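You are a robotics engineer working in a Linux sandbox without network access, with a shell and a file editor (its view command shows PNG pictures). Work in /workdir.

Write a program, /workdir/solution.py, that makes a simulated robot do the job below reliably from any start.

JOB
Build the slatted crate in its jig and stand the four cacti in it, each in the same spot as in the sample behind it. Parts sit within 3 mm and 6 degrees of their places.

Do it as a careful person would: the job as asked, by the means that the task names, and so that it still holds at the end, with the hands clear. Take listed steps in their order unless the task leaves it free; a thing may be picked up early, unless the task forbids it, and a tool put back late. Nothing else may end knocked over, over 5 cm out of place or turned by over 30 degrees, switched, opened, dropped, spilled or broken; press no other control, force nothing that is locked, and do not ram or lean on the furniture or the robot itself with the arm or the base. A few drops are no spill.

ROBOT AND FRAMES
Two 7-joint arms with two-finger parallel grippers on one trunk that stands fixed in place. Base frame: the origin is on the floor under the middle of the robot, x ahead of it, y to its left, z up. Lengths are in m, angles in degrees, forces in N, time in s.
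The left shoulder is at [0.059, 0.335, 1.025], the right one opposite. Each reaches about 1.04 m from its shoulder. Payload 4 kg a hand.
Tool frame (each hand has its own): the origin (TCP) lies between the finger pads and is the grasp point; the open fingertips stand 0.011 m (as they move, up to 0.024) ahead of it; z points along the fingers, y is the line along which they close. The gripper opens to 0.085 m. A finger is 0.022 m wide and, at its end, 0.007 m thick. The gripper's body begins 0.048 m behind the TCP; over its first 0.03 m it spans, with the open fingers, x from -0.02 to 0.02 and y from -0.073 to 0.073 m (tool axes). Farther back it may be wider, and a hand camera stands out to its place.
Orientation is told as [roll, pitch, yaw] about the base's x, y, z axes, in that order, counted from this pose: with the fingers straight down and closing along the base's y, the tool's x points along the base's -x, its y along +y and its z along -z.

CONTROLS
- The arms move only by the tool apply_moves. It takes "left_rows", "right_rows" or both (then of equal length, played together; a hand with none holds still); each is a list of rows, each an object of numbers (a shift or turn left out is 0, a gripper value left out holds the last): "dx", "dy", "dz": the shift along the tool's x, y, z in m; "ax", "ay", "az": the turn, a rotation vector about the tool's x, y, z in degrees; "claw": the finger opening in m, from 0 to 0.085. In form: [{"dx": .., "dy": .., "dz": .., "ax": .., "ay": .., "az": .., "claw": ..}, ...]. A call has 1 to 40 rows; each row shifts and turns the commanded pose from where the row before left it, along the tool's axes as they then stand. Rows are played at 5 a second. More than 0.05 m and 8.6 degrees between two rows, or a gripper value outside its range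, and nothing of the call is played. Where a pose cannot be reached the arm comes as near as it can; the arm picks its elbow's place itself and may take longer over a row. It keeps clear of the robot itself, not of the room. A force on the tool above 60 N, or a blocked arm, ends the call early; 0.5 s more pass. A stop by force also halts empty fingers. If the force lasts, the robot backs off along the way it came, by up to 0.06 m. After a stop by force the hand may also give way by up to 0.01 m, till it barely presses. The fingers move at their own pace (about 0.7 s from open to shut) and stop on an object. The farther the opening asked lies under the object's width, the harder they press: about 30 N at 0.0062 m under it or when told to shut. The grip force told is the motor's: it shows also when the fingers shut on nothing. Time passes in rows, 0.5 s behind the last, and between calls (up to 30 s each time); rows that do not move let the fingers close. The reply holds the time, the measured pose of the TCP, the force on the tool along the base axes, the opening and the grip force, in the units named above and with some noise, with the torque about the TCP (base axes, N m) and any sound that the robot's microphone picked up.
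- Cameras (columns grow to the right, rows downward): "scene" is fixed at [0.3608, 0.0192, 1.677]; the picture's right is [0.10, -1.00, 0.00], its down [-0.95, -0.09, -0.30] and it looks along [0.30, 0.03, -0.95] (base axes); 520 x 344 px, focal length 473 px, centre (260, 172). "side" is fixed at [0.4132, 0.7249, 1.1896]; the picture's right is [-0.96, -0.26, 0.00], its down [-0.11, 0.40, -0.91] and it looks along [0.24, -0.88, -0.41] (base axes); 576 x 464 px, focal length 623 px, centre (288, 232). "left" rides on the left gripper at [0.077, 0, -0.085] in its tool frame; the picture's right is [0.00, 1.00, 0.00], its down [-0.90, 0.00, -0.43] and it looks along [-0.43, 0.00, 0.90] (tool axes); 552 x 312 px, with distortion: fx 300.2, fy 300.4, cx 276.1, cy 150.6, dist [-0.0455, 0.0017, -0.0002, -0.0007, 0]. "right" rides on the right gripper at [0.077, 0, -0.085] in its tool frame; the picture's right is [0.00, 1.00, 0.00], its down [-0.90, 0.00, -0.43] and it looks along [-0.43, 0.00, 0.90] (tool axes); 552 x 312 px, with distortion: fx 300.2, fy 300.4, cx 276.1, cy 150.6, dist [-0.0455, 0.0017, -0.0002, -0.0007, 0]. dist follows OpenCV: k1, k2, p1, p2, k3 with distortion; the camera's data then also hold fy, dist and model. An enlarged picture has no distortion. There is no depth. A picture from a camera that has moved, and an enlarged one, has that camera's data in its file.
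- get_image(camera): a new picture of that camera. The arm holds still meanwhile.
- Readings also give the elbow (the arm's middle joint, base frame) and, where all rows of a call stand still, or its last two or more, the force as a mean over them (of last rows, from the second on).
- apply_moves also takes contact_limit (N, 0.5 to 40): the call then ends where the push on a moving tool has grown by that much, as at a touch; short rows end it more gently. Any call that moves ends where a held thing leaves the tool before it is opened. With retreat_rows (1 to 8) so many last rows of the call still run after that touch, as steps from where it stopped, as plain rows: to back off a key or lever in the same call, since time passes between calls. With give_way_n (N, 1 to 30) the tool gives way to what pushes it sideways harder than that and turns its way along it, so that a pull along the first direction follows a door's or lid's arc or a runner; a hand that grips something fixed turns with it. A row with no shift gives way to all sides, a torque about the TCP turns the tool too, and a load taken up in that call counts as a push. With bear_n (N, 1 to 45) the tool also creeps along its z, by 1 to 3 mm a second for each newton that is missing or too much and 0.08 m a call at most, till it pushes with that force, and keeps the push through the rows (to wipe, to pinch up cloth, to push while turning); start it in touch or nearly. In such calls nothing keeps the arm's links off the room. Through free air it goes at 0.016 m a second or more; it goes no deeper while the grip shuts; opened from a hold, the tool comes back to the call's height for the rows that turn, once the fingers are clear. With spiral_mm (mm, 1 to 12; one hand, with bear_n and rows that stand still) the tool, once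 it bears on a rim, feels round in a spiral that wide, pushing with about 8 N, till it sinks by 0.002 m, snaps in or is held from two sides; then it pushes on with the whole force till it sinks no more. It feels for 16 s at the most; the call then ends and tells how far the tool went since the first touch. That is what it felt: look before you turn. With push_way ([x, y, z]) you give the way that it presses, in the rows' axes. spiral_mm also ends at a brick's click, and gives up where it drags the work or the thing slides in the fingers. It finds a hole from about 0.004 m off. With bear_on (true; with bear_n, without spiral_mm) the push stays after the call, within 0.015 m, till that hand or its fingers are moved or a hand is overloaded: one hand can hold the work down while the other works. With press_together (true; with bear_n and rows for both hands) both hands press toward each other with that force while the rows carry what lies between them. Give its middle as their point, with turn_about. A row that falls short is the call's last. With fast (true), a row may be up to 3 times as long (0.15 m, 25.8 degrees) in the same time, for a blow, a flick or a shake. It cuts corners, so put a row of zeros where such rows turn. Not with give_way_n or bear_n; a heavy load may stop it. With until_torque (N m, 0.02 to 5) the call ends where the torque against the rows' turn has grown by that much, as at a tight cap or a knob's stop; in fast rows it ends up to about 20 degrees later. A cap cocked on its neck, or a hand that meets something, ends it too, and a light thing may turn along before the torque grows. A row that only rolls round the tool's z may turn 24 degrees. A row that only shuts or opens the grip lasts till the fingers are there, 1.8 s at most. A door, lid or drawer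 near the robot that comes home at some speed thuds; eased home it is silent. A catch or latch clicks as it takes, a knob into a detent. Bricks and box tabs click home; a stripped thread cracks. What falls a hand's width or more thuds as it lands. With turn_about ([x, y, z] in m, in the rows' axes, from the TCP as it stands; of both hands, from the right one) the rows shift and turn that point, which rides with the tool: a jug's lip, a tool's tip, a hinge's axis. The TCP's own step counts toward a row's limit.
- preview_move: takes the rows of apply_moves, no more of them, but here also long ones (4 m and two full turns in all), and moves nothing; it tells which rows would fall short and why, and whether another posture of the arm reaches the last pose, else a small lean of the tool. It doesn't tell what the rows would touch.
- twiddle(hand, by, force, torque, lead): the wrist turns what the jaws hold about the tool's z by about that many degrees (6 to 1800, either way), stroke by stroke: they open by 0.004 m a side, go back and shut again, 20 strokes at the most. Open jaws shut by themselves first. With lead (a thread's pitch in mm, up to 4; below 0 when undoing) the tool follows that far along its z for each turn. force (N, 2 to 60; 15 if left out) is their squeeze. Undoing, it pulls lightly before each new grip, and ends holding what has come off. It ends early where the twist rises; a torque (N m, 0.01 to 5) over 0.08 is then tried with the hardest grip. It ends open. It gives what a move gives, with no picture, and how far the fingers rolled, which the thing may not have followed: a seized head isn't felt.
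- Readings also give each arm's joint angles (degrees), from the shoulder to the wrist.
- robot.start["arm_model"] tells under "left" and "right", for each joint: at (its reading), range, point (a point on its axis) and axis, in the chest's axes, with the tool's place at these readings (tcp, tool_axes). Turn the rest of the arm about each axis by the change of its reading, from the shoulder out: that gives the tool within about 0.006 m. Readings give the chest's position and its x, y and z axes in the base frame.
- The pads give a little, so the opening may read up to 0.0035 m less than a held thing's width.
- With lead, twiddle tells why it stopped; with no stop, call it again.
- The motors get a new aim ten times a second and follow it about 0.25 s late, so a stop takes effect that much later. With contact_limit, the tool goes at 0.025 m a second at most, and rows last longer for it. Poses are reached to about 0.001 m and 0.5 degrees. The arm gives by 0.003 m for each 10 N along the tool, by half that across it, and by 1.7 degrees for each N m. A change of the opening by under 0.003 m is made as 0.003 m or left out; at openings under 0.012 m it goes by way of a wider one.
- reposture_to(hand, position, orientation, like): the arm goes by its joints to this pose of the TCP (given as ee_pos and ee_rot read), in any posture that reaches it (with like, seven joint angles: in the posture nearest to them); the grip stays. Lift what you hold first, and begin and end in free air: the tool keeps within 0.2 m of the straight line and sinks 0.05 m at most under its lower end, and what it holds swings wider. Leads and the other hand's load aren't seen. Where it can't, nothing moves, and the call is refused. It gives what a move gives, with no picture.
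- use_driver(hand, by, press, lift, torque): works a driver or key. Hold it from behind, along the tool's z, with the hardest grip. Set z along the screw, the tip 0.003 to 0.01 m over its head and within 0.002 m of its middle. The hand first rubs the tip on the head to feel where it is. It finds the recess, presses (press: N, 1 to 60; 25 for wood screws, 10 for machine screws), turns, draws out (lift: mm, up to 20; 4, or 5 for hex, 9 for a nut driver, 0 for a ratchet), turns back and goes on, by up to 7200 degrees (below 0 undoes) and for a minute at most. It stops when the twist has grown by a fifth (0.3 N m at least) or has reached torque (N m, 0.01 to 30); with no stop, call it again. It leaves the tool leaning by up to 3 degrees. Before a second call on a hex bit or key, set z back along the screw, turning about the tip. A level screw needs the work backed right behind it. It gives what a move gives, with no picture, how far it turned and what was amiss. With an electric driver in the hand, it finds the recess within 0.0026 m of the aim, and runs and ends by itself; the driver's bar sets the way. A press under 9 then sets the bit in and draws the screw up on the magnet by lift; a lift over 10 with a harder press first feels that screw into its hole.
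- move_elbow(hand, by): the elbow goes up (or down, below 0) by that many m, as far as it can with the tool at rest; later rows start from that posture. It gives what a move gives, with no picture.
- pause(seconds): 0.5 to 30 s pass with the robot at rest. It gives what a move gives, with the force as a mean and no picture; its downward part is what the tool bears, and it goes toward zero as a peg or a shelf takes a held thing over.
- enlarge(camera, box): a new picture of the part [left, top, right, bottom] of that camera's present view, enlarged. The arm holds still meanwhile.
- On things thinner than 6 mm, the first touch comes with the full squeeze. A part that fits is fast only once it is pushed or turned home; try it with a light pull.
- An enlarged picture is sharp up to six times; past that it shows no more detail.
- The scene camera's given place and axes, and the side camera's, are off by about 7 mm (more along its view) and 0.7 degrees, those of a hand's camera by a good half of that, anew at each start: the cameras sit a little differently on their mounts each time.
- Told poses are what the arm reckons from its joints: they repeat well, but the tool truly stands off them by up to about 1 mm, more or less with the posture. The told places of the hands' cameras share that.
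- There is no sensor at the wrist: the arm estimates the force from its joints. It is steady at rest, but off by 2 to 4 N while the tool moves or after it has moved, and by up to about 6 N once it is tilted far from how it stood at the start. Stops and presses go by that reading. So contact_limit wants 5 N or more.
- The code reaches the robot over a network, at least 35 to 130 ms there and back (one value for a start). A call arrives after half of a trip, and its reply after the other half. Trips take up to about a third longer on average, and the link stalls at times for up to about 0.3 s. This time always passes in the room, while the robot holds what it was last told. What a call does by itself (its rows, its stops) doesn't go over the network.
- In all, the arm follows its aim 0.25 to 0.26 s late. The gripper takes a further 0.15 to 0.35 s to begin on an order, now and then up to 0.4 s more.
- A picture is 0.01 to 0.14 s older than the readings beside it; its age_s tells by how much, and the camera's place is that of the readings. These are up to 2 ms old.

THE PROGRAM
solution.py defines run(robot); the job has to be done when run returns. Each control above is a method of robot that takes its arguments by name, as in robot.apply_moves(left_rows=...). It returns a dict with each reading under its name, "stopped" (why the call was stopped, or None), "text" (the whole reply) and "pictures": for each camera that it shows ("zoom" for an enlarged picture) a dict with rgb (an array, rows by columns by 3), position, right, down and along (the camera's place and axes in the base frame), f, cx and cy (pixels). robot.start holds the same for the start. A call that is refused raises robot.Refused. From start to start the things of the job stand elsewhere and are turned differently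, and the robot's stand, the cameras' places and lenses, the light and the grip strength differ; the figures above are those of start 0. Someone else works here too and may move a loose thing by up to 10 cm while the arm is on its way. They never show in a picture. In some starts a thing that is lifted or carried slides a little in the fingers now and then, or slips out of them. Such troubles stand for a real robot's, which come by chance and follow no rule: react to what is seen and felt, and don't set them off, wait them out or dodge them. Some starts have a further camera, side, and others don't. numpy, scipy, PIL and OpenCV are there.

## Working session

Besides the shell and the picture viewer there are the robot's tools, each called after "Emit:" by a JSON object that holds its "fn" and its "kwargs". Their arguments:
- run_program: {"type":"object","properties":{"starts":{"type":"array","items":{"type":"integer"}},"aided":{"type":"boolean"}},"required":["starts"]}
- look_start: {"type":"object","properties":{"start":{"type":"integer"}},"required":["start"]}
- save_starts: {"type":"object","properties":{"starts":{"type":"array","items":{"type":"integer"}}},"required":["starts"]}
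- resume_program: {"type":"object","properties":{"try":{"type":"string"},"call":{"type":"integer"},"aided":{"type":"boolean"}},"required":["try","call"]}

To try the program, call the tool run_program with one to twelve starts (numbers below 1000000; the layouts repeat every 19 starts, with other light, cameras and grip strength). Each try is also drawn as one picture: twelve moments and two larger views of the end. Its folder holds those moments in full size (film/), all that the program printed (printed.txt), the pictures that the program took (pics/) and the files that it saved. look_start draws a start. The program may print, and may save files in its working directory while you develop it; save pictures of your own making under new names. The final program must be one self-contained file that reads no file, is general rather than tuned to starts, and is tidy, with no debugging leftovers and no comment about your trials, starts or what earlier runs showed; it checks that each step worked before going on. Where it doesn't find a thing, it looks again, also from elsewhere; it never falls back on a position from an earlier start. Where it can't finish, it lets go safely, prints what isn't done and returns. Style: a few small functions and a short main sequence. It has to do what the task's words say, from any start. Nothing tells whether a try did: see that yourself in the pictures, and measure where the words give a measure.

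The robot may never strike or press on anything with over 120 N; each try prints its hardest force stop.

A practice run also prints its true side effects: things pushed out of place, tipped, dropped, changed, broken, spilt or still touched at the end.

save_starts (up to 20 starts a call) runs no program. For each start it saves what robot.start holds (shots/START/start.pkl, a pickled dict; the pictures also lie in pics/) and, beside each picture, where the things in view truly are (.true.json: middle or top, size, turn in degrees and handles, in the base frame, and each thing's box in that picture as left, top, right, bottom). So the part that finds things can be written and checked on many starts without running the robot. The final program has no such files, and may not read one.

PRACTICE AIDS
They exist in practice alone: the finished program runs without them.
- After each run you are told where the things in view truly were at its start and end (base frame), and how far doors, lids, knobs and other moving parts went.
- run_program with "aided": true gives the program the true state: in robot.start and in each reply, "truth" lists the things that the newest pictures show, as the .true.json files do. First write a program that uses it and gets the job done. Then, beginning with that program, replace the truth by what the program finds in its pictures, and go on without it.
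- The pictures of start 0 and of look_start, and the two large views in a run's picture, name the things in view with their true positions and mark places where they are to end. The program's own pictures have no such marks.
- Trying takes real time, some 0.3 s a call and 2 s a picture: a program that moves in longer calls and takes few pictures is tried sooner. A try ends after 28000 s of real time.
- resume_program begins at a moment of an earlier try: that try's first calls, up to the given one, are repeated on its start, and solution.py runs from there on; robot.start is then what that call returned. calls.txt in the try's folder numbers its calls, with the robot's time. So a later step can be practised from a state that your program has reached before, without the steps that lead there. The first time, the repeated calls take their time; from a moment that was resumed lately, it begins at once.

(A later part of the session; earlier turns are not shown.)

View /workdir/runs/029_start15/pics/000_scene.png

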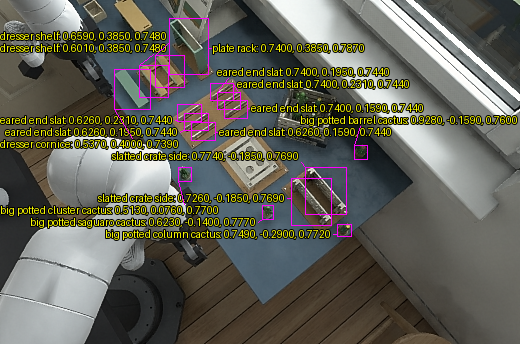

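View /workdir/runs/029_start15/pics/000_side.png

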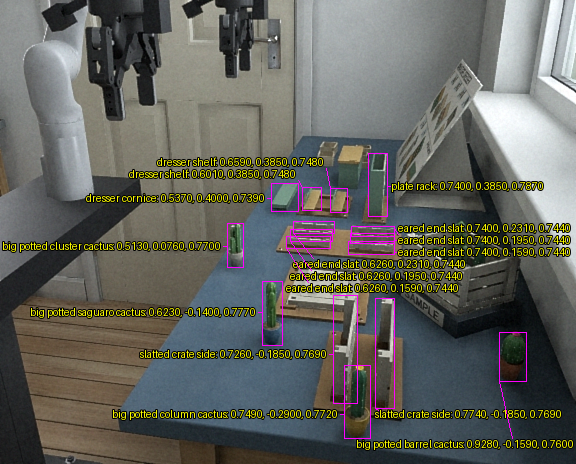

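```bash
cd /workdir && cat src/b_vision.py src/c_parts.py
```

```text
# ---------------------------------------------------------------- fitting models to pictures
# A model is a function of a view and a pose. It gives pairs of an image and of edge pieces
# (in the thing's own frame) at which that image falls by about 1 toward the outside.

def fall(image, pixels, gap):
    return read(image, pixels - gap) - read(image, pixels + gap)


def wooden(pieces):
    return lambda view, pose: [(view.white / 45, pieces)]


def silhouette(boxes):
    """The outline of a wooden thing made of boxes, in any pose."""
    boxes = np.array(boxes, float)
    lines = [line for low, high in boxes for line in itertools.permutations(lattice(*zip(low, high)), 2)]
    pieces = np.concatenate([pieces_of(a, b, 2.5) for a, b in lines if (a != b).sum() == 1])

    def model(view, pose):
        eye = carry(inv(pose), [view.pose[:3, 3]])[0]
        outward = np.cross(pieces[:, 0] - eye, pieces[:, 1] - pieces[:, 0])
        sight = pieces[:, 0] + 0.3 * outward / norm(outward, axis=1, keepdims=True) - eye
        spans = (boxes[:, :, None] - eye) / sight
        covered = (spans.min(axis=1).max(axis=2) < spans.max(axis=1).min(axis=2)).any(axis=0)
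        return [(1.3 * view.colours["pale"], pieces[~covered])]
    return model


def traced(views, model, pose):
    """The model's edges that each view can see: view, image, points, and 1 mm outward in pixels."""
    for view in views:
        for image, pieces in model(view, pose):
            pieces = pieces[view.sees(carry(pose, pieces[:, 0]))]
            if len(pieces):
                along = np.diff(view.pixels(moved(pose, pieces)), axis=1)[:, 0]
                outward = along[:, ::-1] * [-1, 1] / norm(along, axis=1, keepdims=True)
                yield view, image, pieces[:, 0], outward * view.scale(pose[:3, 3])


def agreement(traces, poses):
    """For each pose, the share of the model's edges that the pictures bear out."""
    total, count = np.zeros(len(poses)), 1
    for view, image, points, outward in traces:
        pixels = view.pixels(carry(poses, points))
        gap = outward * max(1.3, 1.3 / norm(outward[0]))
        total += np.clip(fall(image, pixels, gap), -0.3, 1).sum(axis=1)
        count += len(points)
    return total / count


def matched(traces, pose, span):
    """The steepest fall of the image within a span across each edge piece."""
    matches = []
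    for view, image, points, outward in traces:
        scale = norm(outward[0])
        offsets = np.linspace(-1, 1, 25) * max(span, 1.5 / scale)
        pixels = view.pixels(carry(pose, points))
        line = pixels[:, None] + offsets[:, None] * outward[:, None]
        falls = fall(image, line, outward[:, None] * max(0.35, 1 / scale))
        peak = falls.max(axis=1)
        crest = np.clip(falls - 0.8 * peak[:, None], 0, None) + 1e-9
        found = pixels + outward * (crest @ offsets / crest.sum(axis=1))[:, None]
        weight = ramp(peak, 0.1, 0.5) * (falls[:, [0, -1]].max(axis=1) < 0.9 * peak) * min(1.0, scale / 2)
        matches.append((view, points, found, outward * weight[:, None] / scale ** 2))
    return matches


def adjusted(matches, place, spread, start, tolerance):
    """The values, each within about its spread, for which place(values, view) fits the matches."""
    def misfit(shares):
        gaps = [((view.pixels(carry(place(shares * spread, view), points)) - found) * across).sum(axis=1)
                for view, points, found, across in matches]
        gaps = np.concatenate(gaps + [[]]) / tolerance
        return np.r_[np.sign(gaps) * np.sqrt(np.log1p(gaps ** 2)), 4 * shares]
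    return least_squares(misfit, start / spread, max_nfev=25).x * spread


def locate(views, model, guess, spread, pivot=None):
    """The pose near the guess that fits best, and its agreement.

    The spread bounds the shifts and turns, which are taken in the pivot's frame."""
    pivot = guess if pivot is None else pivot
    spread, local = np.maximum(spread, 0.01), inv(pivot) @ guess

    def place(values, view=None):
        return pivot @ frames(values) @ local

    traces = list(traced(views, model, guess))
    if not traces:
        return guess, 0.0
    points = carry(local, np.concatenate([trace[2] for trace in traces]))
    levers = [norm(np.delete(points, axis, axis=1), axis=1).mean() for axis in range(3)]
    grain = max(1.0, 1.2 / max(norm(trace[3][0]) for trace in traces))
    steps = grain * np.r_[1, 1, 1, np.degrees(1 / np.array(levers))]
    grid = lattice(*[step * np.arange(-count, count + 1) for step, count in zip(steps, spread // steps)])
    grid = grid[np.argsort(norm(grid / spread, axis=1) * np.random.default_rng(0).random(len(grid)))[:25000]]
    few = [(view, image, points[::len(points) // 90 + 1], outward[::len(points) // 90 + 1])
           for view, image, points, outward in traces]
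    scores = np.concatenate([agreement(few, place(some)) for some in np.array_split(grid, len(grid) // 500 + 1)])
    values = grid[np.argmax(scores - 0.02 * norm(grid / spread, axis=1))]
    for span in (1.6, 1.0, 0.7):
        traces = list(traced(views, model, place(values)))
        values = adjusted(matched(traces, place(values), span), place, spread, values, 0.3 * span * grain)
    return place(values), agreement(traces, place(values[None]))[0]


# ---------------------------------------------------------------- the cacti

def beads(*lines):
    """Spheres (x, y, z, radius) strung along lines whose corners are given the same way."""
    return np.concatenate([np.linspace(a, b, int(norm(np.subtract(a, b)) / 2) + 2)[:-1]
                           for line in lines for a, b in zip(line, line[1:])] + [[line[-1] for line in lines]])


def stem(x, y, top, radius):
    return [(x, y, 28, radius), (x, y, top - radius, radius)]


def branch(x, fork, top):
    return [(x / 2, 0, fork, 3.4), (x, 0, fork, 3.4), (x, 0, top - 3.4, 3.4)]


# A cactus's frame lies under the middle of its pot. Each kind has its green stems, its flower, the
# colours of pot and flower, and the width, heights and directions at which the plant can be held.
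Kind = namedtuple("Kind", "stems flower pot bloom width heights turns")
ALL_ROUND = range(0, 360, 15)
KINDS = {
    "barrel": Kind(beads([(0, 0, 33, 12), (0, 0, 40.5, 13.2), (0, 0, 45.5, 12.8)]), [(0, 0, 58, 4)],
                   "red", "pink", 25, (41, 46), ALL_ROUND),
    "cluster": Kind(beads(stem(1.1, 5.2, 78, 4.9), stem(-4, -2.5, 68.5, 5.4), stem(5.8, -2.8, 54, 4.4)),
                    [(-4, -2.5, 70, 3.4)], "grey", "white", 19, (50, 55), range(-3, 357, 60)),
    "column": Kind(beads(stem(0, 0, 80, 7.5)), [(0, 0, 82, 3.8)], "yellow", "yellow", 14.5, (58, 65), ALL_ROUND),
    "saguaro": Kind(beads(stem(0, 0, 92.3, 6.2), branch(12, 55, 81), branch(-12, 64.5, 84)), [],
                    "blue", None, 12.5, (66, 74), (-9, 0, 9, 171, 180, 189)),
}
POT = np.concatenate([np.c_[circle(0, 0, radius), [z] * 20] for radius, z in ((9.4, 0), (13.5, 17), (13.5, 25.5))])


def hidden(points, eye, spheres):
    """Which points have a sphere on their line of sight, in front of them or behind."""
    sight = (points - eye) / norm(points - eye, axis=1, keepdims=True)
    centres = spheres[:, :3] - eye
    return ((centres ** 2).sum(axis=1) - (sight @ centres.T) ** 2 < (spheres[:, 3] - 0.03) ** 2).any(axis=1)


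def crown(kind):
    """The pattern of a cactus's top."""
    x, y, z, radius = kind.stems[kind.stems[:, 2].argmax()]
    pattern = [("green", 1, (x, y, z + radius) - axis(10, 16, 22))]
    if kind.flower:
        return pattern + [(kind.bloom, 1, kind.flower[0][:3] + 1.5 * lattice([-1, 1], [-1, 1], [0]))]
    return pattern + [("green", 0.5, axis(z, z + 3))]


def cactus_model(kind, lit=False):
    """The outlines of the green stems and of the pot; a grey pot that is lit stands out by its brightness too."""
    stems, plant = kind.stems, np.array([*kind.stems, *kind.flower])

    def model(view, pose):
        eye = carry(inv(pose), [view.pose[:3, 3]])[0]
        distance = norm(stems[:, :3] - eye, axis=1, keepdims=True)
        sight, sine = (stems[:, :3] - eye) / distance, stems[:, 3:] / distance
        across = np.cross(sight, (0, 0, 1))
        across /= norm(across, axis=1, keepdims=True)
        normals = np.array([c * across + s * np.cross(sight, across) for c, s in circle(0, 0, 1, 40)])
        points = (stems[:, :3] + stems[:, 3:] * (normals * np.sqrt(1 - sine ** 2) - sight * sine)).reshape(-1, 3)
        green = np.stack([points, points + 0.1 * np.cross(normals, sight).reshape(-1, 3)], axis=1)
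        pot = view.pixels(carry(pose, POT)).astype(np.float32)
        hull = POT[cv2.convexHull(pot, clockwise=True, returnPoints=False)[:, 0]]
        sides = zip(hull, np.roll(hull, -1, axis=0))
        rim = np.concatenate([pieces_of(a, b, 2.0) for a, b in sides])
        glaze = 1.3 * view.colours[kind.pot] + (view.white / 30 if lit and kind.pot == "grey" else 0)
        return [(1.3 * view.colours["green"], green[~hidden(points, eye, plant) & (points[:, 2] > 27)]),
                (glaze, rim[~hidden(rim[:, 0], eye, plant)])]
    return model


# ---------------------------------------------------------------- the parts

def slat_outline(view, pose):
    """A slat before any background: its top if seen edge-on, else the rim of what looks like its face."""
    eye = carry(inv(pose), [view.pose[:3, 3]])[0]
    if abs(eye[1]) < 20:
        return wooden(SLAT_EDGES)(view, pose)
    face, halves = int(np.sign(eye[1])), []
    rim = SLAT_RIM[:, ::-face] + [0, 1.4 * face, 0]
    for half in (-1, 1):
        probes = view.pixels(carry(pose, lattice(half * np.arange(16, 34, 2), [1.5 * face], np.arange(-7, 3))))
        shade = [np.median(read(view.shades[..., channel], probes)) for channel in range(3)]
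        halves.append((-1.5 * ramp(norm(view.shades - shade, axis=2), 0.08, 0.45), rim[half * rim[:, 0, 0] > 0]))
    return halves


# A grip is the hand's pose in the part's frame, the openings to hold, take and let go, a cost,
# and whether it is one for a fallen part, where the fingertips may land on what the part lies on.
Grip = namedtuple("Grip", "pose width wide loose cost fallen", defaults=[False])


def grip_at(height, depth, yaw, pitch, width, cost=0.0):
    """A grip on the part's z axis at that height, with the fingertips so deep beyond it."""
    pose = frame(z=height, yaw=yaw, pitch=pitch) @ frame(z=-depth)
    return Grip(pose, width, width + 11, max(width + 6, 13), cost + abs(pitch - 6) / 15)


class Part:
    """A thing to be moved, with its pose as last seen and its seat in the crate's frame.

    slack, wobble and settle bound how far it may be off on the table, in the hand and (about its foot) in
    its seat. rise is the lift that frees it. Over its seat, entry is the height at which it is lined up,
    clear the one from which it is tried, pokes times between two looks, and leeway the one to let go at.
    Once fallen, it is known by its look and shape, and can be taken by its spans: each a point, the axis
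    that is to run between the fingers, and a width."""
    turns, foot, middle, pokes, leeway, tolerance, flat = (0,), frame(), frame(), 1, 3, (3, 3, 3), True

    def __init__(self, name, pose, seat):
        self.name, self.pose, self.seat, self.done = name, pose, seat, False
        self.grip = self.held = None
        self.slot = pose

    def spheres(self):
        return shifted(self.pose, self.bulk)

    @property
    def tilt(self):
        return np.degrees(np.arccos(np.clip(self.pose[2, 2], -1, 1)))

    @property
    def clear(self):
        return self.entry

    def lowest(self, pose):
        return (shifted(pose, self.bulk) @ [0, 0, 1, -1]).min()

    def resting(self, pose):
        """The pose, lifted as far as it reaches into the table."""
        return raised(pose, max(TABLE - self.lowest(pose), 0))

    def fallen_grips(self):
        """Grips from above by which it can be picked up as it lies, and then handed over."""
        for point, along, width in self.spans:
            sag = self.flat * width / 2 * abs(self.pose[2, 2 - along])
            heading = np.degrees(np.arctan2(self.pose[1, along], self.pose[0, along]))
            for yaw, roll, pitch in lattice([heading, heading + 180], [0, -9, 9, -18, 18], [0, -12, 12, -24, 24]):
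                pose = frame(*carry(self.pose, [point])[0] - (0, 0, sag), roll, pitch, yaw) @ frame(z=-6 - tuck(width))
                wide = min(width + 11, 85)
                yield Grip(inv(self.pose) @ pose, width, wide, wide, abs(roll) / 4 + abs(pitch) / 8, True)

    def squared(self, held):
        """Its pose in the hand as the jaws leave it: free only to slide and turn in the plane between them."""
        return frames(values_of(held @ self.grip.pose) * [1, 0, 1, 0, 1, 0]) @ inv(self.grip.pose)

    def apart(self, pose, other):
        """The farthest that any point of the part goes from one pose to the other."""
        return norm(carry(pose, self.bulk[:, :3]) - carry(other, self.bulk[:, :3]), axis=1).max()


class Side(Part):
    model = outline = staticmethod(wooden(SIDE_EDGES))
    shape = staticmethod(silhouette(SIDE_BOXES))
    look = [("pale", 1, lattice([-62, -30, 0, 30, 62], [0], [-52, -31, -8])),
            ("pale", 1, lattice([-58, 58], [-12], [-3, -30, -56])),
            ("pale", -2, np.r_[lattice([-74, 74], [-6], [-5, -30, -60]), lattice([-36, 0, 36], [0], [1, -73])])]
    spans = [((x, 0, -36), 0, 64) for x in (-34, 34)] + [((x, -8, -36), 2, 12) for x in (-58, 58)]
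    bulk = np.concatenate([block((-64, 0, -66), (64, 0, -6), 12, 2)]
                          + [block((x, -8, -60), (x, -8, -6), 9, 6.5) for x in (-58, 58)])
    grips = [grip_at(-12, 10, yaw, pitch, 3) for yaw in (0, 180) for pitch in range(-30, 31, 5)]
    slack, wobble, settle = (10, 12, 0.9, 0.5, 0.5, 4), (6, 0.9, 9, 0, 6, 0), (1.5, 0.8, 6, 7, 4, 0.8)
    rise, entry, clear, pokes, foot, middle = 40, 28, 13, 6, frame(0, -9, -59), frame(z=-31)


class Slat(Part):
    model, outline = staticmethod(wooden(SLAT_EDGES)), staticmethod(slat_outline)
    shape = staticmethod(silhouette(SLAT_BOXES))
    look = [("pale", 1, lattice([-36, -18, 0, 18, 36], [0], [-6, 0, 6])),
            ("pale", -1, np.r_[lattice([-45, 45], [0], [-5, 0, 5]), lattice([-26, -9, 9, 26], [0], [-12, 12])])]
    spans = [((-31, 0, 0), 0, 19), ((31, 0, 0), 0, 19), ((0, 0, 0), 2, 80)]
    bulk = block((-38, 0, -7.5), (38, 0, 6.5), 10, 1.5)
    grips = [grip_at(25, 26.5 / np.cos(np.radians(pitch)) - 11 * abs(np.tan(np.radians(pitch))), yaw, pitch, 3)
             for yaw in (0, 180) for pitch in range(-18, 19, 3)]
    slack, wobble, settle = (10, 12, 0.9, 0.5, 0.5, 4), (6, 0.9, 8, 0, 6, 0), (2, 3, 10, 0.5, 16, 6)
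    turns, rise, leeway = (0, 180), 30, 6

    @property
    def entry(self):
        return 75 - self.seat[2, 3]


class Cactus(Part):
    slack, wobble, settle = (10, 10, 0.9, 0.5, 0.5, 25), (5, 2.5, 9, 1.5, 6, 20), (4, 4, 7, 10, 10, 20)
    turns, entry, middle, tolerance, flat = range(0, 360, 30), 76, frame(z=42), (3.5, 3.5, 5), False

    def __init__(self, name, seat):
        super().__init__(name + " cactus", None, seat)
        self.kind = kind = KINDS[name]
        self.model, self.outline = cactus_model(kind), cactus_model(kind, lit=True)
        self.shape, self.spans = self.model, [((0, 0, 17), 2, 27), ((0, 0, 38), 2, kind.width)]
        self.bulk = np.array([*kind.stems[::2], *kind.flower, (0, 0, 10, 10.5), (0, 0, 20, 14)])
        top = (self.bulk[:, 2] + self.bulk[:, 3]).max()
        self.rise = top - kind.heights[0] + 24
        self.look = [("green", 2, kind.stems[kind.stems[:, 2] > 32][::2, :3]),
                     ("green", -1, axis(6, 14, top + 6)), (kind.pot, 1, np.r_[axis(4, 12), ring(6, 6, 18)[::2]]),
                     *crown(kind)]
        self.grips = [grip_at(height, 12, yaw, pitch, kind.width, 0.5 * shallow) for yaw in kind.turns
                      for shallow, height in enumerate(kind.heights) for pitch in range(-40, 41, 8)]
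        self.grips += [grip_at(22, 8, yaw, pitch, 27, 2) for yaw in ALL_ROUND for pitch in (-48, 48)]
```

```bash
cd /workdir && cat src/d_survey.py && sed -n 1,290p src/e_job.py
```

```text
# ---------------------------------------------------------------- surveying the table

# A pattern lists a colour, its weight, and the points over a thing's foot that show it.
JIG_LOOK = [("board", 1, ring(61, 78, 6)), ("white", 1, ring(42, 56, 16)), ("table", 0.5, ring(76, 96, 0))]
SLAT_RACK_LOOK = [("board", 1, ring(105, 52, 5)), ("table", 1, ring(118, 65, 0)),
                  ("board", 0.5, lattice([-80, -40, 0, 40, 80], [-18, 18], [5]))]
SIDE_RACK_LOOK = [("board", 1, ring(46, 73, 5)[:15]), ("table", 1, ring(58, 86, 0)[:15]),
                  ("table", -1, ring(25, 60, 60)), ("board", -1, ring(20, 50, 55)), ("green", -1, ring(25, 60, 65)),
                  ("white", 0.5, lattice([-25, 23], [-58, 58], [73]))]
SAMPLE_LOOK = [("green", 1, lattice([-17.5, 17.5], [-23, 23], [46, 54, 62])), ("green", -1, ring(50, 58, 50)),
               ("table", -1, ring(50, 58, 50)), ("white", 0.5, lattice([-42, 42], [-58, 58], [59]))]
PLANT_LOOK = [("green", 1, axis(36, 43, 50)), ("green", -1, ring(24, 24, 40))]
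BARE_LOOK = [("table", 1, np.r_[ring(26, 26, 0), ring(12, 12, 0)])]


def evidence(views, pattern, places):
    """How well the views show a pattern at each of some places, which are spots or poses."""
    total = 0
    for colour, weight, points in pattern:
        shown, seen = 0, 0.2
        for view in views:
            pixels = view.pixels(places[:, None] + points if places.ndim == 2 else carry(places, points))
            free = read(view.free, pixels, order=0)
            shown, seen = shown + free * read(view.colours[colour], pixels), seen + free
        total = total + weight * (shown / seen).mean(axis=1)
    return total / sum(max(weight, 0) for _, weight, _ in pattern)


def table_spots(step):
    return lattice(np.arange(480, 980, step), np.arange(-480, 420, step), [TABLE])


def find_fixture(views, pattern, taken):
    """Where a jig or rack stands on the table, away from the poses taken, and how clear that is."""
    spots = table_spots(8)
    for pose in taken:
        spots = spots[norm(spots - pose[:3, 3], axis=1) > 120]
    spots = spots[evidence(views, pattern, spots).argmax()] + lattice(*[np.arange(-8, 9, 2)] * 2, [0])
    scores = evidence(views, pattern, spots)
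    return frame(*spots[scores.argmax()]), scores.max()


def find_sample(views, crate):
    """Roughly where the sample stands behind the jig."""
    spots = crate[:3, 3] + lattice(np.arange(100, 320, 3), np.arange(-200, 200, 3), [22])
    best = (-np.inf, None)
    for yaw in range(-42, 43, 6):
        pattern = [(colour, weight, carry(frame(yaw=yaw), points)) for colour, weight, points in SAMPLE_LOOK]
        scores = evidence(views, pattern, spots)
        if scores.max() > best[0]:
            best = (scores.max(), frame(*spots[scores.argmax()], yaw=yaw))
    return best[1]


def best_order(scores):
    """The kinds, hole by hole, that suit a table of scores best, and their lead over the next best order."""
    totals = {order: sum(row[kind] for row, kind in zip(scores, order)) for order in itertools.permutations(KINDS)}
    first, second = sorted(totals, key=totals.get, reverse=True)[:2]
    return first, totals[first] - totals[second]


def likely_spots(views, spots, count):
    """The spots at which something slim and green stands, the clearest first."""
    scores, found = evidence(views, PLANT_LOOK, spots), []
    while len(found) < count and scores.max() > 0.3:
        found.append(spots[scores.argmax()])
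        scores[norm(spots - found[-1], axis=1) < 25] = 0
    return found


def fit_cactus(views, kind, spot, within):
    """The best pose of this kind of cactus standing near a spot, and its agreement."""
    yaws, model = [0] if kind.turns is ALL_ROUND else range(0, 360, 45), cactus_model(kind)
    fits = [locate(views, model, frame(*spot, yaw=yaw), [within, within, 0, 0, 0, 24]) for yaw in yaws]
    pose, score = max(fits, key=lambda fit: fit[1])
    colours = [(colour, weight, carry(pose, points) - pose[:3, 3]) for colour, weight, points in crown(kind)]
    colours.append((kind.pot, 1, lattice([-11], [-5, 0, 5], [10, 19])))
    return pose, (score + evidence(views, colours, pose[None, :3, 3])[0]) / 2


def likely_poses(views, part, spots, count, earlier=()):
    """The poses, lying or leaning near the spots, that look most like a part and did not in some earlier views."""
    def likeness(middles):
        poses = middles.reshape(-1, 4, 4) @ inv(part.middle)
        before = evidence(earlier, part.look, poses).clip(0) if earlier else 0
        return (evidence(views, part.look, poses) - 0.8 * before).reshape(middles.shape[:-2])

    chance = np.random.default_rng(0)
    spots = spots[evidence(views, [(part.look[0][0], 1, axis(0))], spots) > 0.75]
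    if not len(spots):
        return []
    rolls = chance.choice([-90, 90, 90, -90, -65, 65, -35, 35] if part.flat else [75, 90], 30000)
    poses = frames(np.c_[chance.choice(spots, len(rolls)), rolls, 0 * rolls, chance.uniform(0, 360, len(rolls))])
    poses = poses @ frames(lattice(*[[0]] * 5, chance.choice(part.turns, len(rolls))))
    poses = poses[np.argsort(-likeness(poses))[:count]]
    for size in np.geomspace(5, 0.8, 16):
        tried = poses[:, None] @ frames(np.r_[[[0] * 6], chance.normal(0, size, (59, 6))] * [1, 1, 1, 2, 2, 2])
        scores = likeness(tried)
        poses = tried[np.arange(len(poses)), scores.argmax(axis=1)]
    scores = scores.max(axis=1)
    return poses[np.argsort(-scores)[:(scores > 0.3).sum()]] @ inv(part.middle)


def fit_fallen(views, part, spot):
    """The best pose of a part that lies or leans near a spot, and its agreement with each view by itself."""
    best, tried = (None, 0.0), []
    for pose in likely_poses(views, part, spot + lattice(*[np.arange(-24, 25, 3)] * 2, np.arange(-9, 10, 3)), 40):
        if len(tried) < 8 and all(part.apart(pose, other) > 8 for other in tried):
            tried.append(pose)
            pose, _ = locate(views, part.shape, pose, (3, 3, 3, 7, 4, 4 if part.flat else 25), pose @ part.middle)
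            fits = [locate([view], part.shape, pose, (5, 5, 0, 0, 0, 2), frame(*spot)) for view in views]
            best = max(best, (pose, np.mean([score for _, score in fits])), key=lambda fit: fit[1])
    return best


def calibrate(hand, crate):
    """Learn how the hand's camera sits on its mount, from the crate's floor; gives the floor's pose."""
    floor, matches = wooden(FLOOR_EDGES), []
    hand.other.rest()
    for yaw, pitch, distance in ((0, -12, 290), (90, 10, 260), (270, 0, 270), (180, 25, 250)):
        hand.move(hand.aiming(crate[:3, 3], distance, yaw * hand.side, pitch), opening=6)
        view = hand.look(carry(crate, FLOOR_EDGES[:, 0]), 20)
        pose, _ = locate([view], floor, crate, [22, 22, 0, 0, 0, 6])
        pose, score = locate([view], floor, pose, [4, 4, 14, 1, 1, 1])
        if score > 0.5:
            matches += matched(traced([view], floor, pose), pose, 0.7)
    if len(matches) < 3:
        raise Stuck("the crate's floor cannot be made out")

    def place(values, view):
        return view.pose @ inv(view.told @ frames(values[:6])) @ crate @ frames(values[6:])

    values, spread = np.zeros(12), np.array([12, 12, 25, 2, 2, 2, 30, 30, 0.3, 0.1, 0.1, 10])
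    for tolerance in (10, 2, 0.4):
        values = adjusted(matches, place, spread, values, tolerance)
    hand.mount = frames(values[:6])
    return crate @ frames(values[6:])


# ---------------------------------------------------------------- planning

SILL = block((920, -500, 900), (950, 500, 920), 20, 5)
SAMPLE_BULK = np.r_[block((-48, -62, -29), (48, 62, 53), 14, 5), block((-20, -30, 66), (20, 30, 79), 14, 6)]
ASIDES = [frame(yaw=137.5 * n) @ frame(0.42 * n ** 0.5) @ frame(yaw=-137.5 * n) for n in range(36)]
LANDING = 9
Plan = namedtuple("Plan", "cost hand grip goal")


def clearance(poses, opening, spheres):
    """The least gap between a hand in these poses and the spheres."""
    boxes = hand_boxes(opening)
    middles, halves, least = boxes.mean(axis=1), (boxes[:, 1] - boxes[:, 0]) / 2, 50.0
    for pose in poses:
        local = shifted(inv(pose), spheres)
        local = local[norm(local[:, :2], axis=1) < 150]
        gaps = norm(np.maximum(np.abs(local[:, None, :3] - middles) - halves, 0), axis=2) - local[:, 3:]
        over_table = (carry(pose, middles)[:, 2] - halves @ np.abs(pose[2, :3])).min() - TABLE
        least = min(gaps.min(initial=least), over_table)
    return least


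def way(hand, pose, rise):
    """Poses along a hand's way up from a pose: first straight up, then to the travelling height."""
    low = hand.over(pose, rise)
    high = hand.aloft(low, OVER_ALL + 50)
    return [pose, raised(pose, rise / 2), low, frame(*(high - low)[:3, 3] / 2) @ low, high]


def effort(hand, pose, upright, rise, opening, spheres):
    """A cost for coming down to a pose, the last of the way without leaning; infinite if there is no room."""
    cost = max(hand.strain(pose), hand.strain(raised(pose, upright)))
    gap = clearance(way(hand, pose, rise), opening, spheres) if cost < np.inf else 0
    return cost + max(10 - gap, 0) / 2 if gap > 2.5 else np.inf


def best_plan(hands, part, grips, goals, spheres, handed=False):
    """The easiest way to take a part and bring it to one of the goals (pairs of pose and cost), if any."""
    best, starts = Plan(np.inf, None, None, None), []
    for hand, grip in itertools.product(hands, grips):
        taking = 0 if handed else effort(hand, part.pose @ grip.pose, 10, part.rise, grip.wide, spheres)
        starts.append((taking + grip.cost, hand, grip))
    for start, hand, grip in sorted(starts, key=lambda entry: entry[0]):
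        for goal, cost in goals:
            swing = abs(hand.turn_of(goal @ grip.pose)[2] - hand.turn_of(part.pose @ grip.pose)[2])
            cost += start + swing / 180 * (0.5 + abs(angles(grip.pose)[1]) / 15)
            if cost < best.cost:
                cost += effort(hand, goal @ grip.pose, part.entry, part.entry, grip.loose, spheres)
                best = Plan(cost, hand, grip, goal) if cost < best.cost else best
    return best if best.hand else None


def meeting(giver, hold, grip, place):
    """The easiest pose for a part to pass from a hold of one hand to a grip of the other, and its cost."""
    a, b = hold.pose[:3, 2], grip.pose[:3, 2]
    y, z = giver.side * (a - b) / norm(a - b), (a + b) / norm(a + b)
    fork = frame(*grip.pose[:3, 3])
    fork[:3, :3] = np.column_stack([np.cross(y, z), y, z])
    poses = [frame(*place, 0, pitch, yaw) @ inv(fork) for pitch in (-10, -25) for yaw in (0, -25, 25)]
    costs = [giver.strain(pose @ hold.pose) + giver.other.strain(pose @ grip.pose) for pose in poses]
    return poses[np.argmin(costs)], min(costs) + abs(a @ b) * 3


def passing_grips(giver, part, hold, place):
    """The grips by which the other hand can take a part out of a hold."""
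    body = shifted(raised(hold.pose, 2 * TABLE), hand_bulk(hold.wide, 7))
    for grip in part.grips:
        grip = grip._replace(wide=grip.width + 22)
        if -0.3 < hold.pose[:3, 2] @ grip.pose[:3, 2] < 0.35:
            gap = clearance([raised(grip.pose, 2 * TABLE + by) for by in (0, 25, 60)], grip.wide, body)
            if gap > 5:
                yield grip._replace(cost=grip.cost + max(15 - gap, 0) + meeting(giver, hold, grip, place)[1])


def best_rescue(hands, part, goals, spheres, fixtures, place):
    """The easiest hand and hold to pick up a fallen part, with a plan for the other hand to go on; or None."""
    starts = []
    for hand, hold in itertools.product(hands, part.fallen_grips()):
        pose = raised(part.pose @ hold.pose, LANDING)
        if clearance([pose], hold.wide, part.spheres()) > 0.5:
            starts.append((hold.cost + effort(hand, pose, 10, 30, hold.wide, np.r_[spheres, fixtures]), hand, hold))
    for cost, hand, hold in sorted(starts, key=lambda entry: entry[0])[:12]:
        if cost < np.inf:
            plan = best_plan([hand.other], part, passing_grips(hand, part, hold, place), goals, spheres, handed=True)
            if plan:
                return hand, hold, plan
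    return None


# ---------------------------------------------------------------- the work

class Job:
    """What is known of the table, and the steps that the hands take on it."""

    def __init__(self, robot):
        self.hands = left, right = Hand(robot, "left"), Hand(robot, "right")
        left.other, right.other = right, left
        self.crate, self.sample = frame(), None
        self.parts, self.fixtures, self.views, self.first_views = [], [], [], []

    @property
    def sides(self):
        return self.parts[:2]

    def overlook(self, x, y, points=None):
        """Pictures from both hands, held high on either side of a place on the table."""
        share, y = np.clip((x - 640) / 220, -0.7, 1.2), np.clip(y, -260, 260)
        leftward = y + 160 > self.hands[0].pose[1, 3]
        for hand in self.hands[::1 if leftward else -1]:
            target = (640 + 220 * share, y + 160 * hand.side, 750)
            hand.travel(hand.aiming(target, 470 + 50 * share, 0, 4 - 18 * share), opening=6)
        return [hand.look(points) for hand in self.hands]

    def find_crate(self):
        """Find the jig, and set the cameras right by the floor that lies in it."""
        for x, y in ((660, -50), (760, 50), (560, 0)):
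            jig, score = find_fixture(self.overlook(x, y), JIG_LOOK, [])
            if score > 0.5:
                floors = [calibrate(hand, raised(jig, 18)) for hand in self.hands]
                self.hands[1].rest()
                return frames(np.mean([values_of(floor) for floor in floors], axis=0))
        raise Stuck("the jig was not found")

    def find_rack(self, name, pattern, pieces, slots, bulk):
        """The poses of the parts that stand in a rack."""
        pieces = np.concatenate([moved(slot, pieces) for slot in slots])
        for x, y in ((660, -50), (760, -150), (760, 100), (560, 0)):
            rack, likeness = find_fixture(self.overlook(x, self.crate[1, 3] + y), pattern, [self.crate])
            views = self.overlook(*rack[:2, 3], carry(rack, pieces[:, 0]))
            rack, score = locate(views, wooden(pieces), rack, (14, 14, 0, 0, 0, 8))
            if likeness + score > 0.85:
                self.fixtures.append(shifted(rack, bulk))
                return [rack @ slot for slot in slots]
        raise Stuck(f"the {name} were not found")

    def read_sample(self):
        """Find the sample; gives a cactus for each hole, to be stood and turned as there."""
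        scores = [dict.fromkeys(KINDS, 0.0) for _ in HOLES]
        for aside in (0, -70, 70, -130):
            rough = find_sample(self.overlook(880, self.crate[1, 3] + aside), self.crate)
            views = self.overlook(rough[0, 3], rough[1, 3] + aside, carry(rough, TOP_EDGES[:, 0]))
            self.sample, score = locate(views, wooden(TOP_EDGES), rough, (14, 14, 3, 0, 0, 8))
            if score < 0.35:
                continue
            fits = [{name: fit_cactus(views, kind, (self.sample @ hole)[:3, 3], 3) for name, kind in KINDS.items()}
                    for hole in HOLES]
            for row, fit in zip(scores, fits):
                row.update({name: row[name] + fit[name][1] for name in KINDS})
            order, lead = best_order(scores)
            if lead > 0.25:
                turns = [angles(inv(self.sample) @ fit[name][0])[2] for name, fit in zip(order, fits)]
                return [Cactus(name, hole @ frame(yaw=turn)) for name, hole, turn in zip(order, HOLES, turns)]
        raise Stuck("the sample cannot be read")

    def survey(self):
        """Find the crate's floor, read the sample and find every part."""
        self.crate = self.find_crate()
        self.fixtures = [shifted(self.crate, JIG_BULK)]
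        slats = self.find_rack("end slats", SLAT_RACK_LOOK, SLAT_EDGES, SLAT_SLOTS, SLAT_RACK_BULK)
        sides = self.find_rack("sides", SIDE_RACK_LOOK, SIDE_EDGES, SIDE_SLOTS, SIDE_RACK_BULK)
        self.parts = [Side("side", *poses) for poses in zip(sides, SIDE_SEATS)]
        self.parts += [Slat("end slat", *poses) for poses in zip(slats, SLAT_SEATS)]
        self.parts += sorted(self.read_sample(), key=lambda cactus: cactus.kind.stems[:, 2].max())
        self.find_cacti()
        self.first_views = self.views

    def loose_cacti(self):
        return [part for part in self.parts if isinstance(part, Cactus) and not part.done]

    def scan(self):
        """Take pictures of the whole table; gives spots all over it, but for the crate and the sample."""
        self.views = self.overlook(860, self.crate[1, 3] - 50) + self.overlook(640, self.crate[1, 3] - 50)
        spots = table_spots(3)
        for box in (self.sample, self.crate):
            spots = spots[(np.abs(carry(inv(box), spots)[:, :2]) > [58, 72]).any(axis=1)]
        return spots

    def find_cacti(self):
        """Look over the whole table for the cacti that are not yet in the crate, standing or fallen."""
        spots, missing = self.scan(), self.loose_cacti()
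        for spot in likely_spots(self.views, spots, len(missing) + 4):
            if missing:
                views = self.overlook(*spot[:2], spot + lattice([-8, 8], [-8, 8], [0, 95]))
                fits = [(*fit_cactus(views, cactus.kind, spot, 10), cactus) for cactus in missing]
                pose, score, cactus = max(fits, key=lambda fit: fit[1])
                if score > 0.47:
                    cactus.pose = pose
                    missing.remove(cactus)
        for cactus in missing:
            self.find_fallen(cactus, spots)

    def find_fallen(self, part, spots):
        """Look for a part that lies or leans at one of the spots; True if it is found."""
        spots = (spots[spots[:, 0] < 930][::2, None] + axis(*range(2, 45, 6))).reshape(-1, 3)
        known = [other for other in self.parts if other is not part and other.pose is not None]
        tried = [(other.pose @ other.middle)[:3, 3] for other in known if other.tilt > 20 and other.name == part.name]
        reach, best = norm(shifted(inv(part.middle), part.bulk)[:, :3], axis=1).max() + 10, (None, 0.45)
        for pose in likely_poses(self.views, part, spots, 80, self.first_views):
            spot = (pose @ part.middle)[:3, 3]
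            if len(tried) < 5 and best[1] < 0.58 and all(norm(spot - other) > 25 for other in tried):
                tried.append(spot)
                views = self.overlook(*spot[:2], spot + ring(reach, reach, 0))
                best = max(best, fit_fallen(views, part, spot), key=lambda fit: fit[1])
        if best[0] is not None:
            part.pose = part.resting(best[0])
        return best[0] is not None

    def search(self, part):
        """Look for a lost part; a wooden one that has not fallen anywhere is next looked for in its rack."""
        if isinstance(part, Cactus):
            self.find_cacti()
        elif not self.find_fallen(part, self.scan()):
            part.pose = part.slot

    def obstacles(self, without):
        others = [part.spheres() for part in self.parts if part.pose is not None and part not in without]
        return np.concatenate([SILL, shifted(self.sample, SAMPLE_BULK)] + others)

    def seats(self, part):
        return [(self.crate @ part.seat @ frame(yaw=turn), 0.5 * (turn != 0)) for turn in part.turns]

    def parking(self, part):
        """Goals where a part can stand aside: across the battens, in its rack, or on bare table before the jig."""
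        if isinstance(part, Side):
            return [(self.crate @ frame(z=68, yaw=angles(part.seat)[2]), 0.0)]
        if isinstance(part, Slat):
            return [(part.slot @ frame(yaw=turn), 0.0) for turn in part.turns]
        spots = carry(self.crate, lattice(np.arange(-165, -104, 15), np.arange(-280, 61, 10), [-18]))
        gaps = norm(spots[:, None, :2] - self.obstacles([])[:, :2], axis=2).min(axis=1)
        bare = evidence(self.views, BARE_LOOK, spots) > 0.6
        scores = np.minimum(gaps, 90) * bare - 0.02 * norm(spots - self.crate[:3, 3], axis=1)
        return [(frame(*spots[scores.argmax()], yaw=turn), 0.0) for turn in part.turns if scores.max() > 30]

    def clear_the_way(self, part):
        """Stand aside the cactus that is in the way, or the part itself, to take it differently."""
        cacti = [cactus for cactus in self.loose_cacti() if cactus.pose is not None]
        plan = best_plan(self.hands, part, part.grips, self.seats(part), self.obstacles([part] + cacti))
        if plan:
            poses = way(plan.hand, part.pose @ plan.grip.pose, part.rise) + [plan.goal @ plan.grip.pose]
            others = [cactus for cactus in cacti if cactus is not part]
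            part = min(others, key=lambda cactus: clearance(poses, plan.grip.wide, cactus.spheres()))
        plan = self.fetch(part, self.parking(part)) if part in cacti else None
        if plan is None:
            raise Stuck("there is no room to take it")
        self.stand(plan.hand, part, plan.goal)

    def fetch(self, part, goals):
        """Take a part in a way that suits one of the goals; gives the plan, or None if there is no such way."""
        for _ in range(6):
            plan = best_plan(self.hands, part, part.grips, goals, self.obstacles([part]))
            if plan is None:
                return None
            self.hover(plan.hand, part, plan.grip, part.rise)
            if self.look_over(plan.hand, part) < 8:
                self.pinch(plan.hand, part, plan.grip, part.rise)
                self.lift(plan.hand, part, plan.grip, part.rise)
                return plan
        raise Lost(part, "it cannot be made out clearly")

    def rescue(self, part):
        """Pick up a fallen part and pass it to the other hand; gives that hand's plan, or None if there is none."""
        place, fixtures = carry(self.crate, [(-60, -130, 180)])[0], np.concatenate(self.fixtures)
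        for _ in range(4):
            rescue = best_rescue(self.hands, part, self.seats(part), self.obstacles([part]), fixtures, place)
            if rescue is None:
                return None
            hand, hold, plan = rescue
            self.hover(hand, part, hold, 40)
            if self.look_over(hand, part) < 4:
                self.pinch(hand, part, hold, 40)
                self.lift(hand, part, hold, 40)
                self.hand_over(hand, part, plan.grip, meeting(hand, hold, plan.grip, place)[0])
                return plan
        raise Lost(part, "it cannot be made out clearly")

    def hand_over(self, giver, part, grip, pose):
        """Pass the held part to the other hand, at that pose."""
        taker, lying = giver.other, part.pose
        for hand, goal, opening in ((giver, pose @ inv(part.held), None), (taker, pose @ grip.pose, grip.wide)):
            start = hand.over(goal, 70 * (hand is taker))
            if not (hand.travel(hand.hanging(start), opening=opening) and hand.move(start, 20)):
                raise Stuck("the hands cannot be brought together")
        part.pose = giver.pose @ part.held
        try:
            self.pinch(taker, part, grip, 70)
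            giver.grip(part.grip.loose)
            taker.load, part.grip, part.held = part, grip, inv(grip.pose)
            giver.move(giver.aim @ frame(z=60), 8)
```

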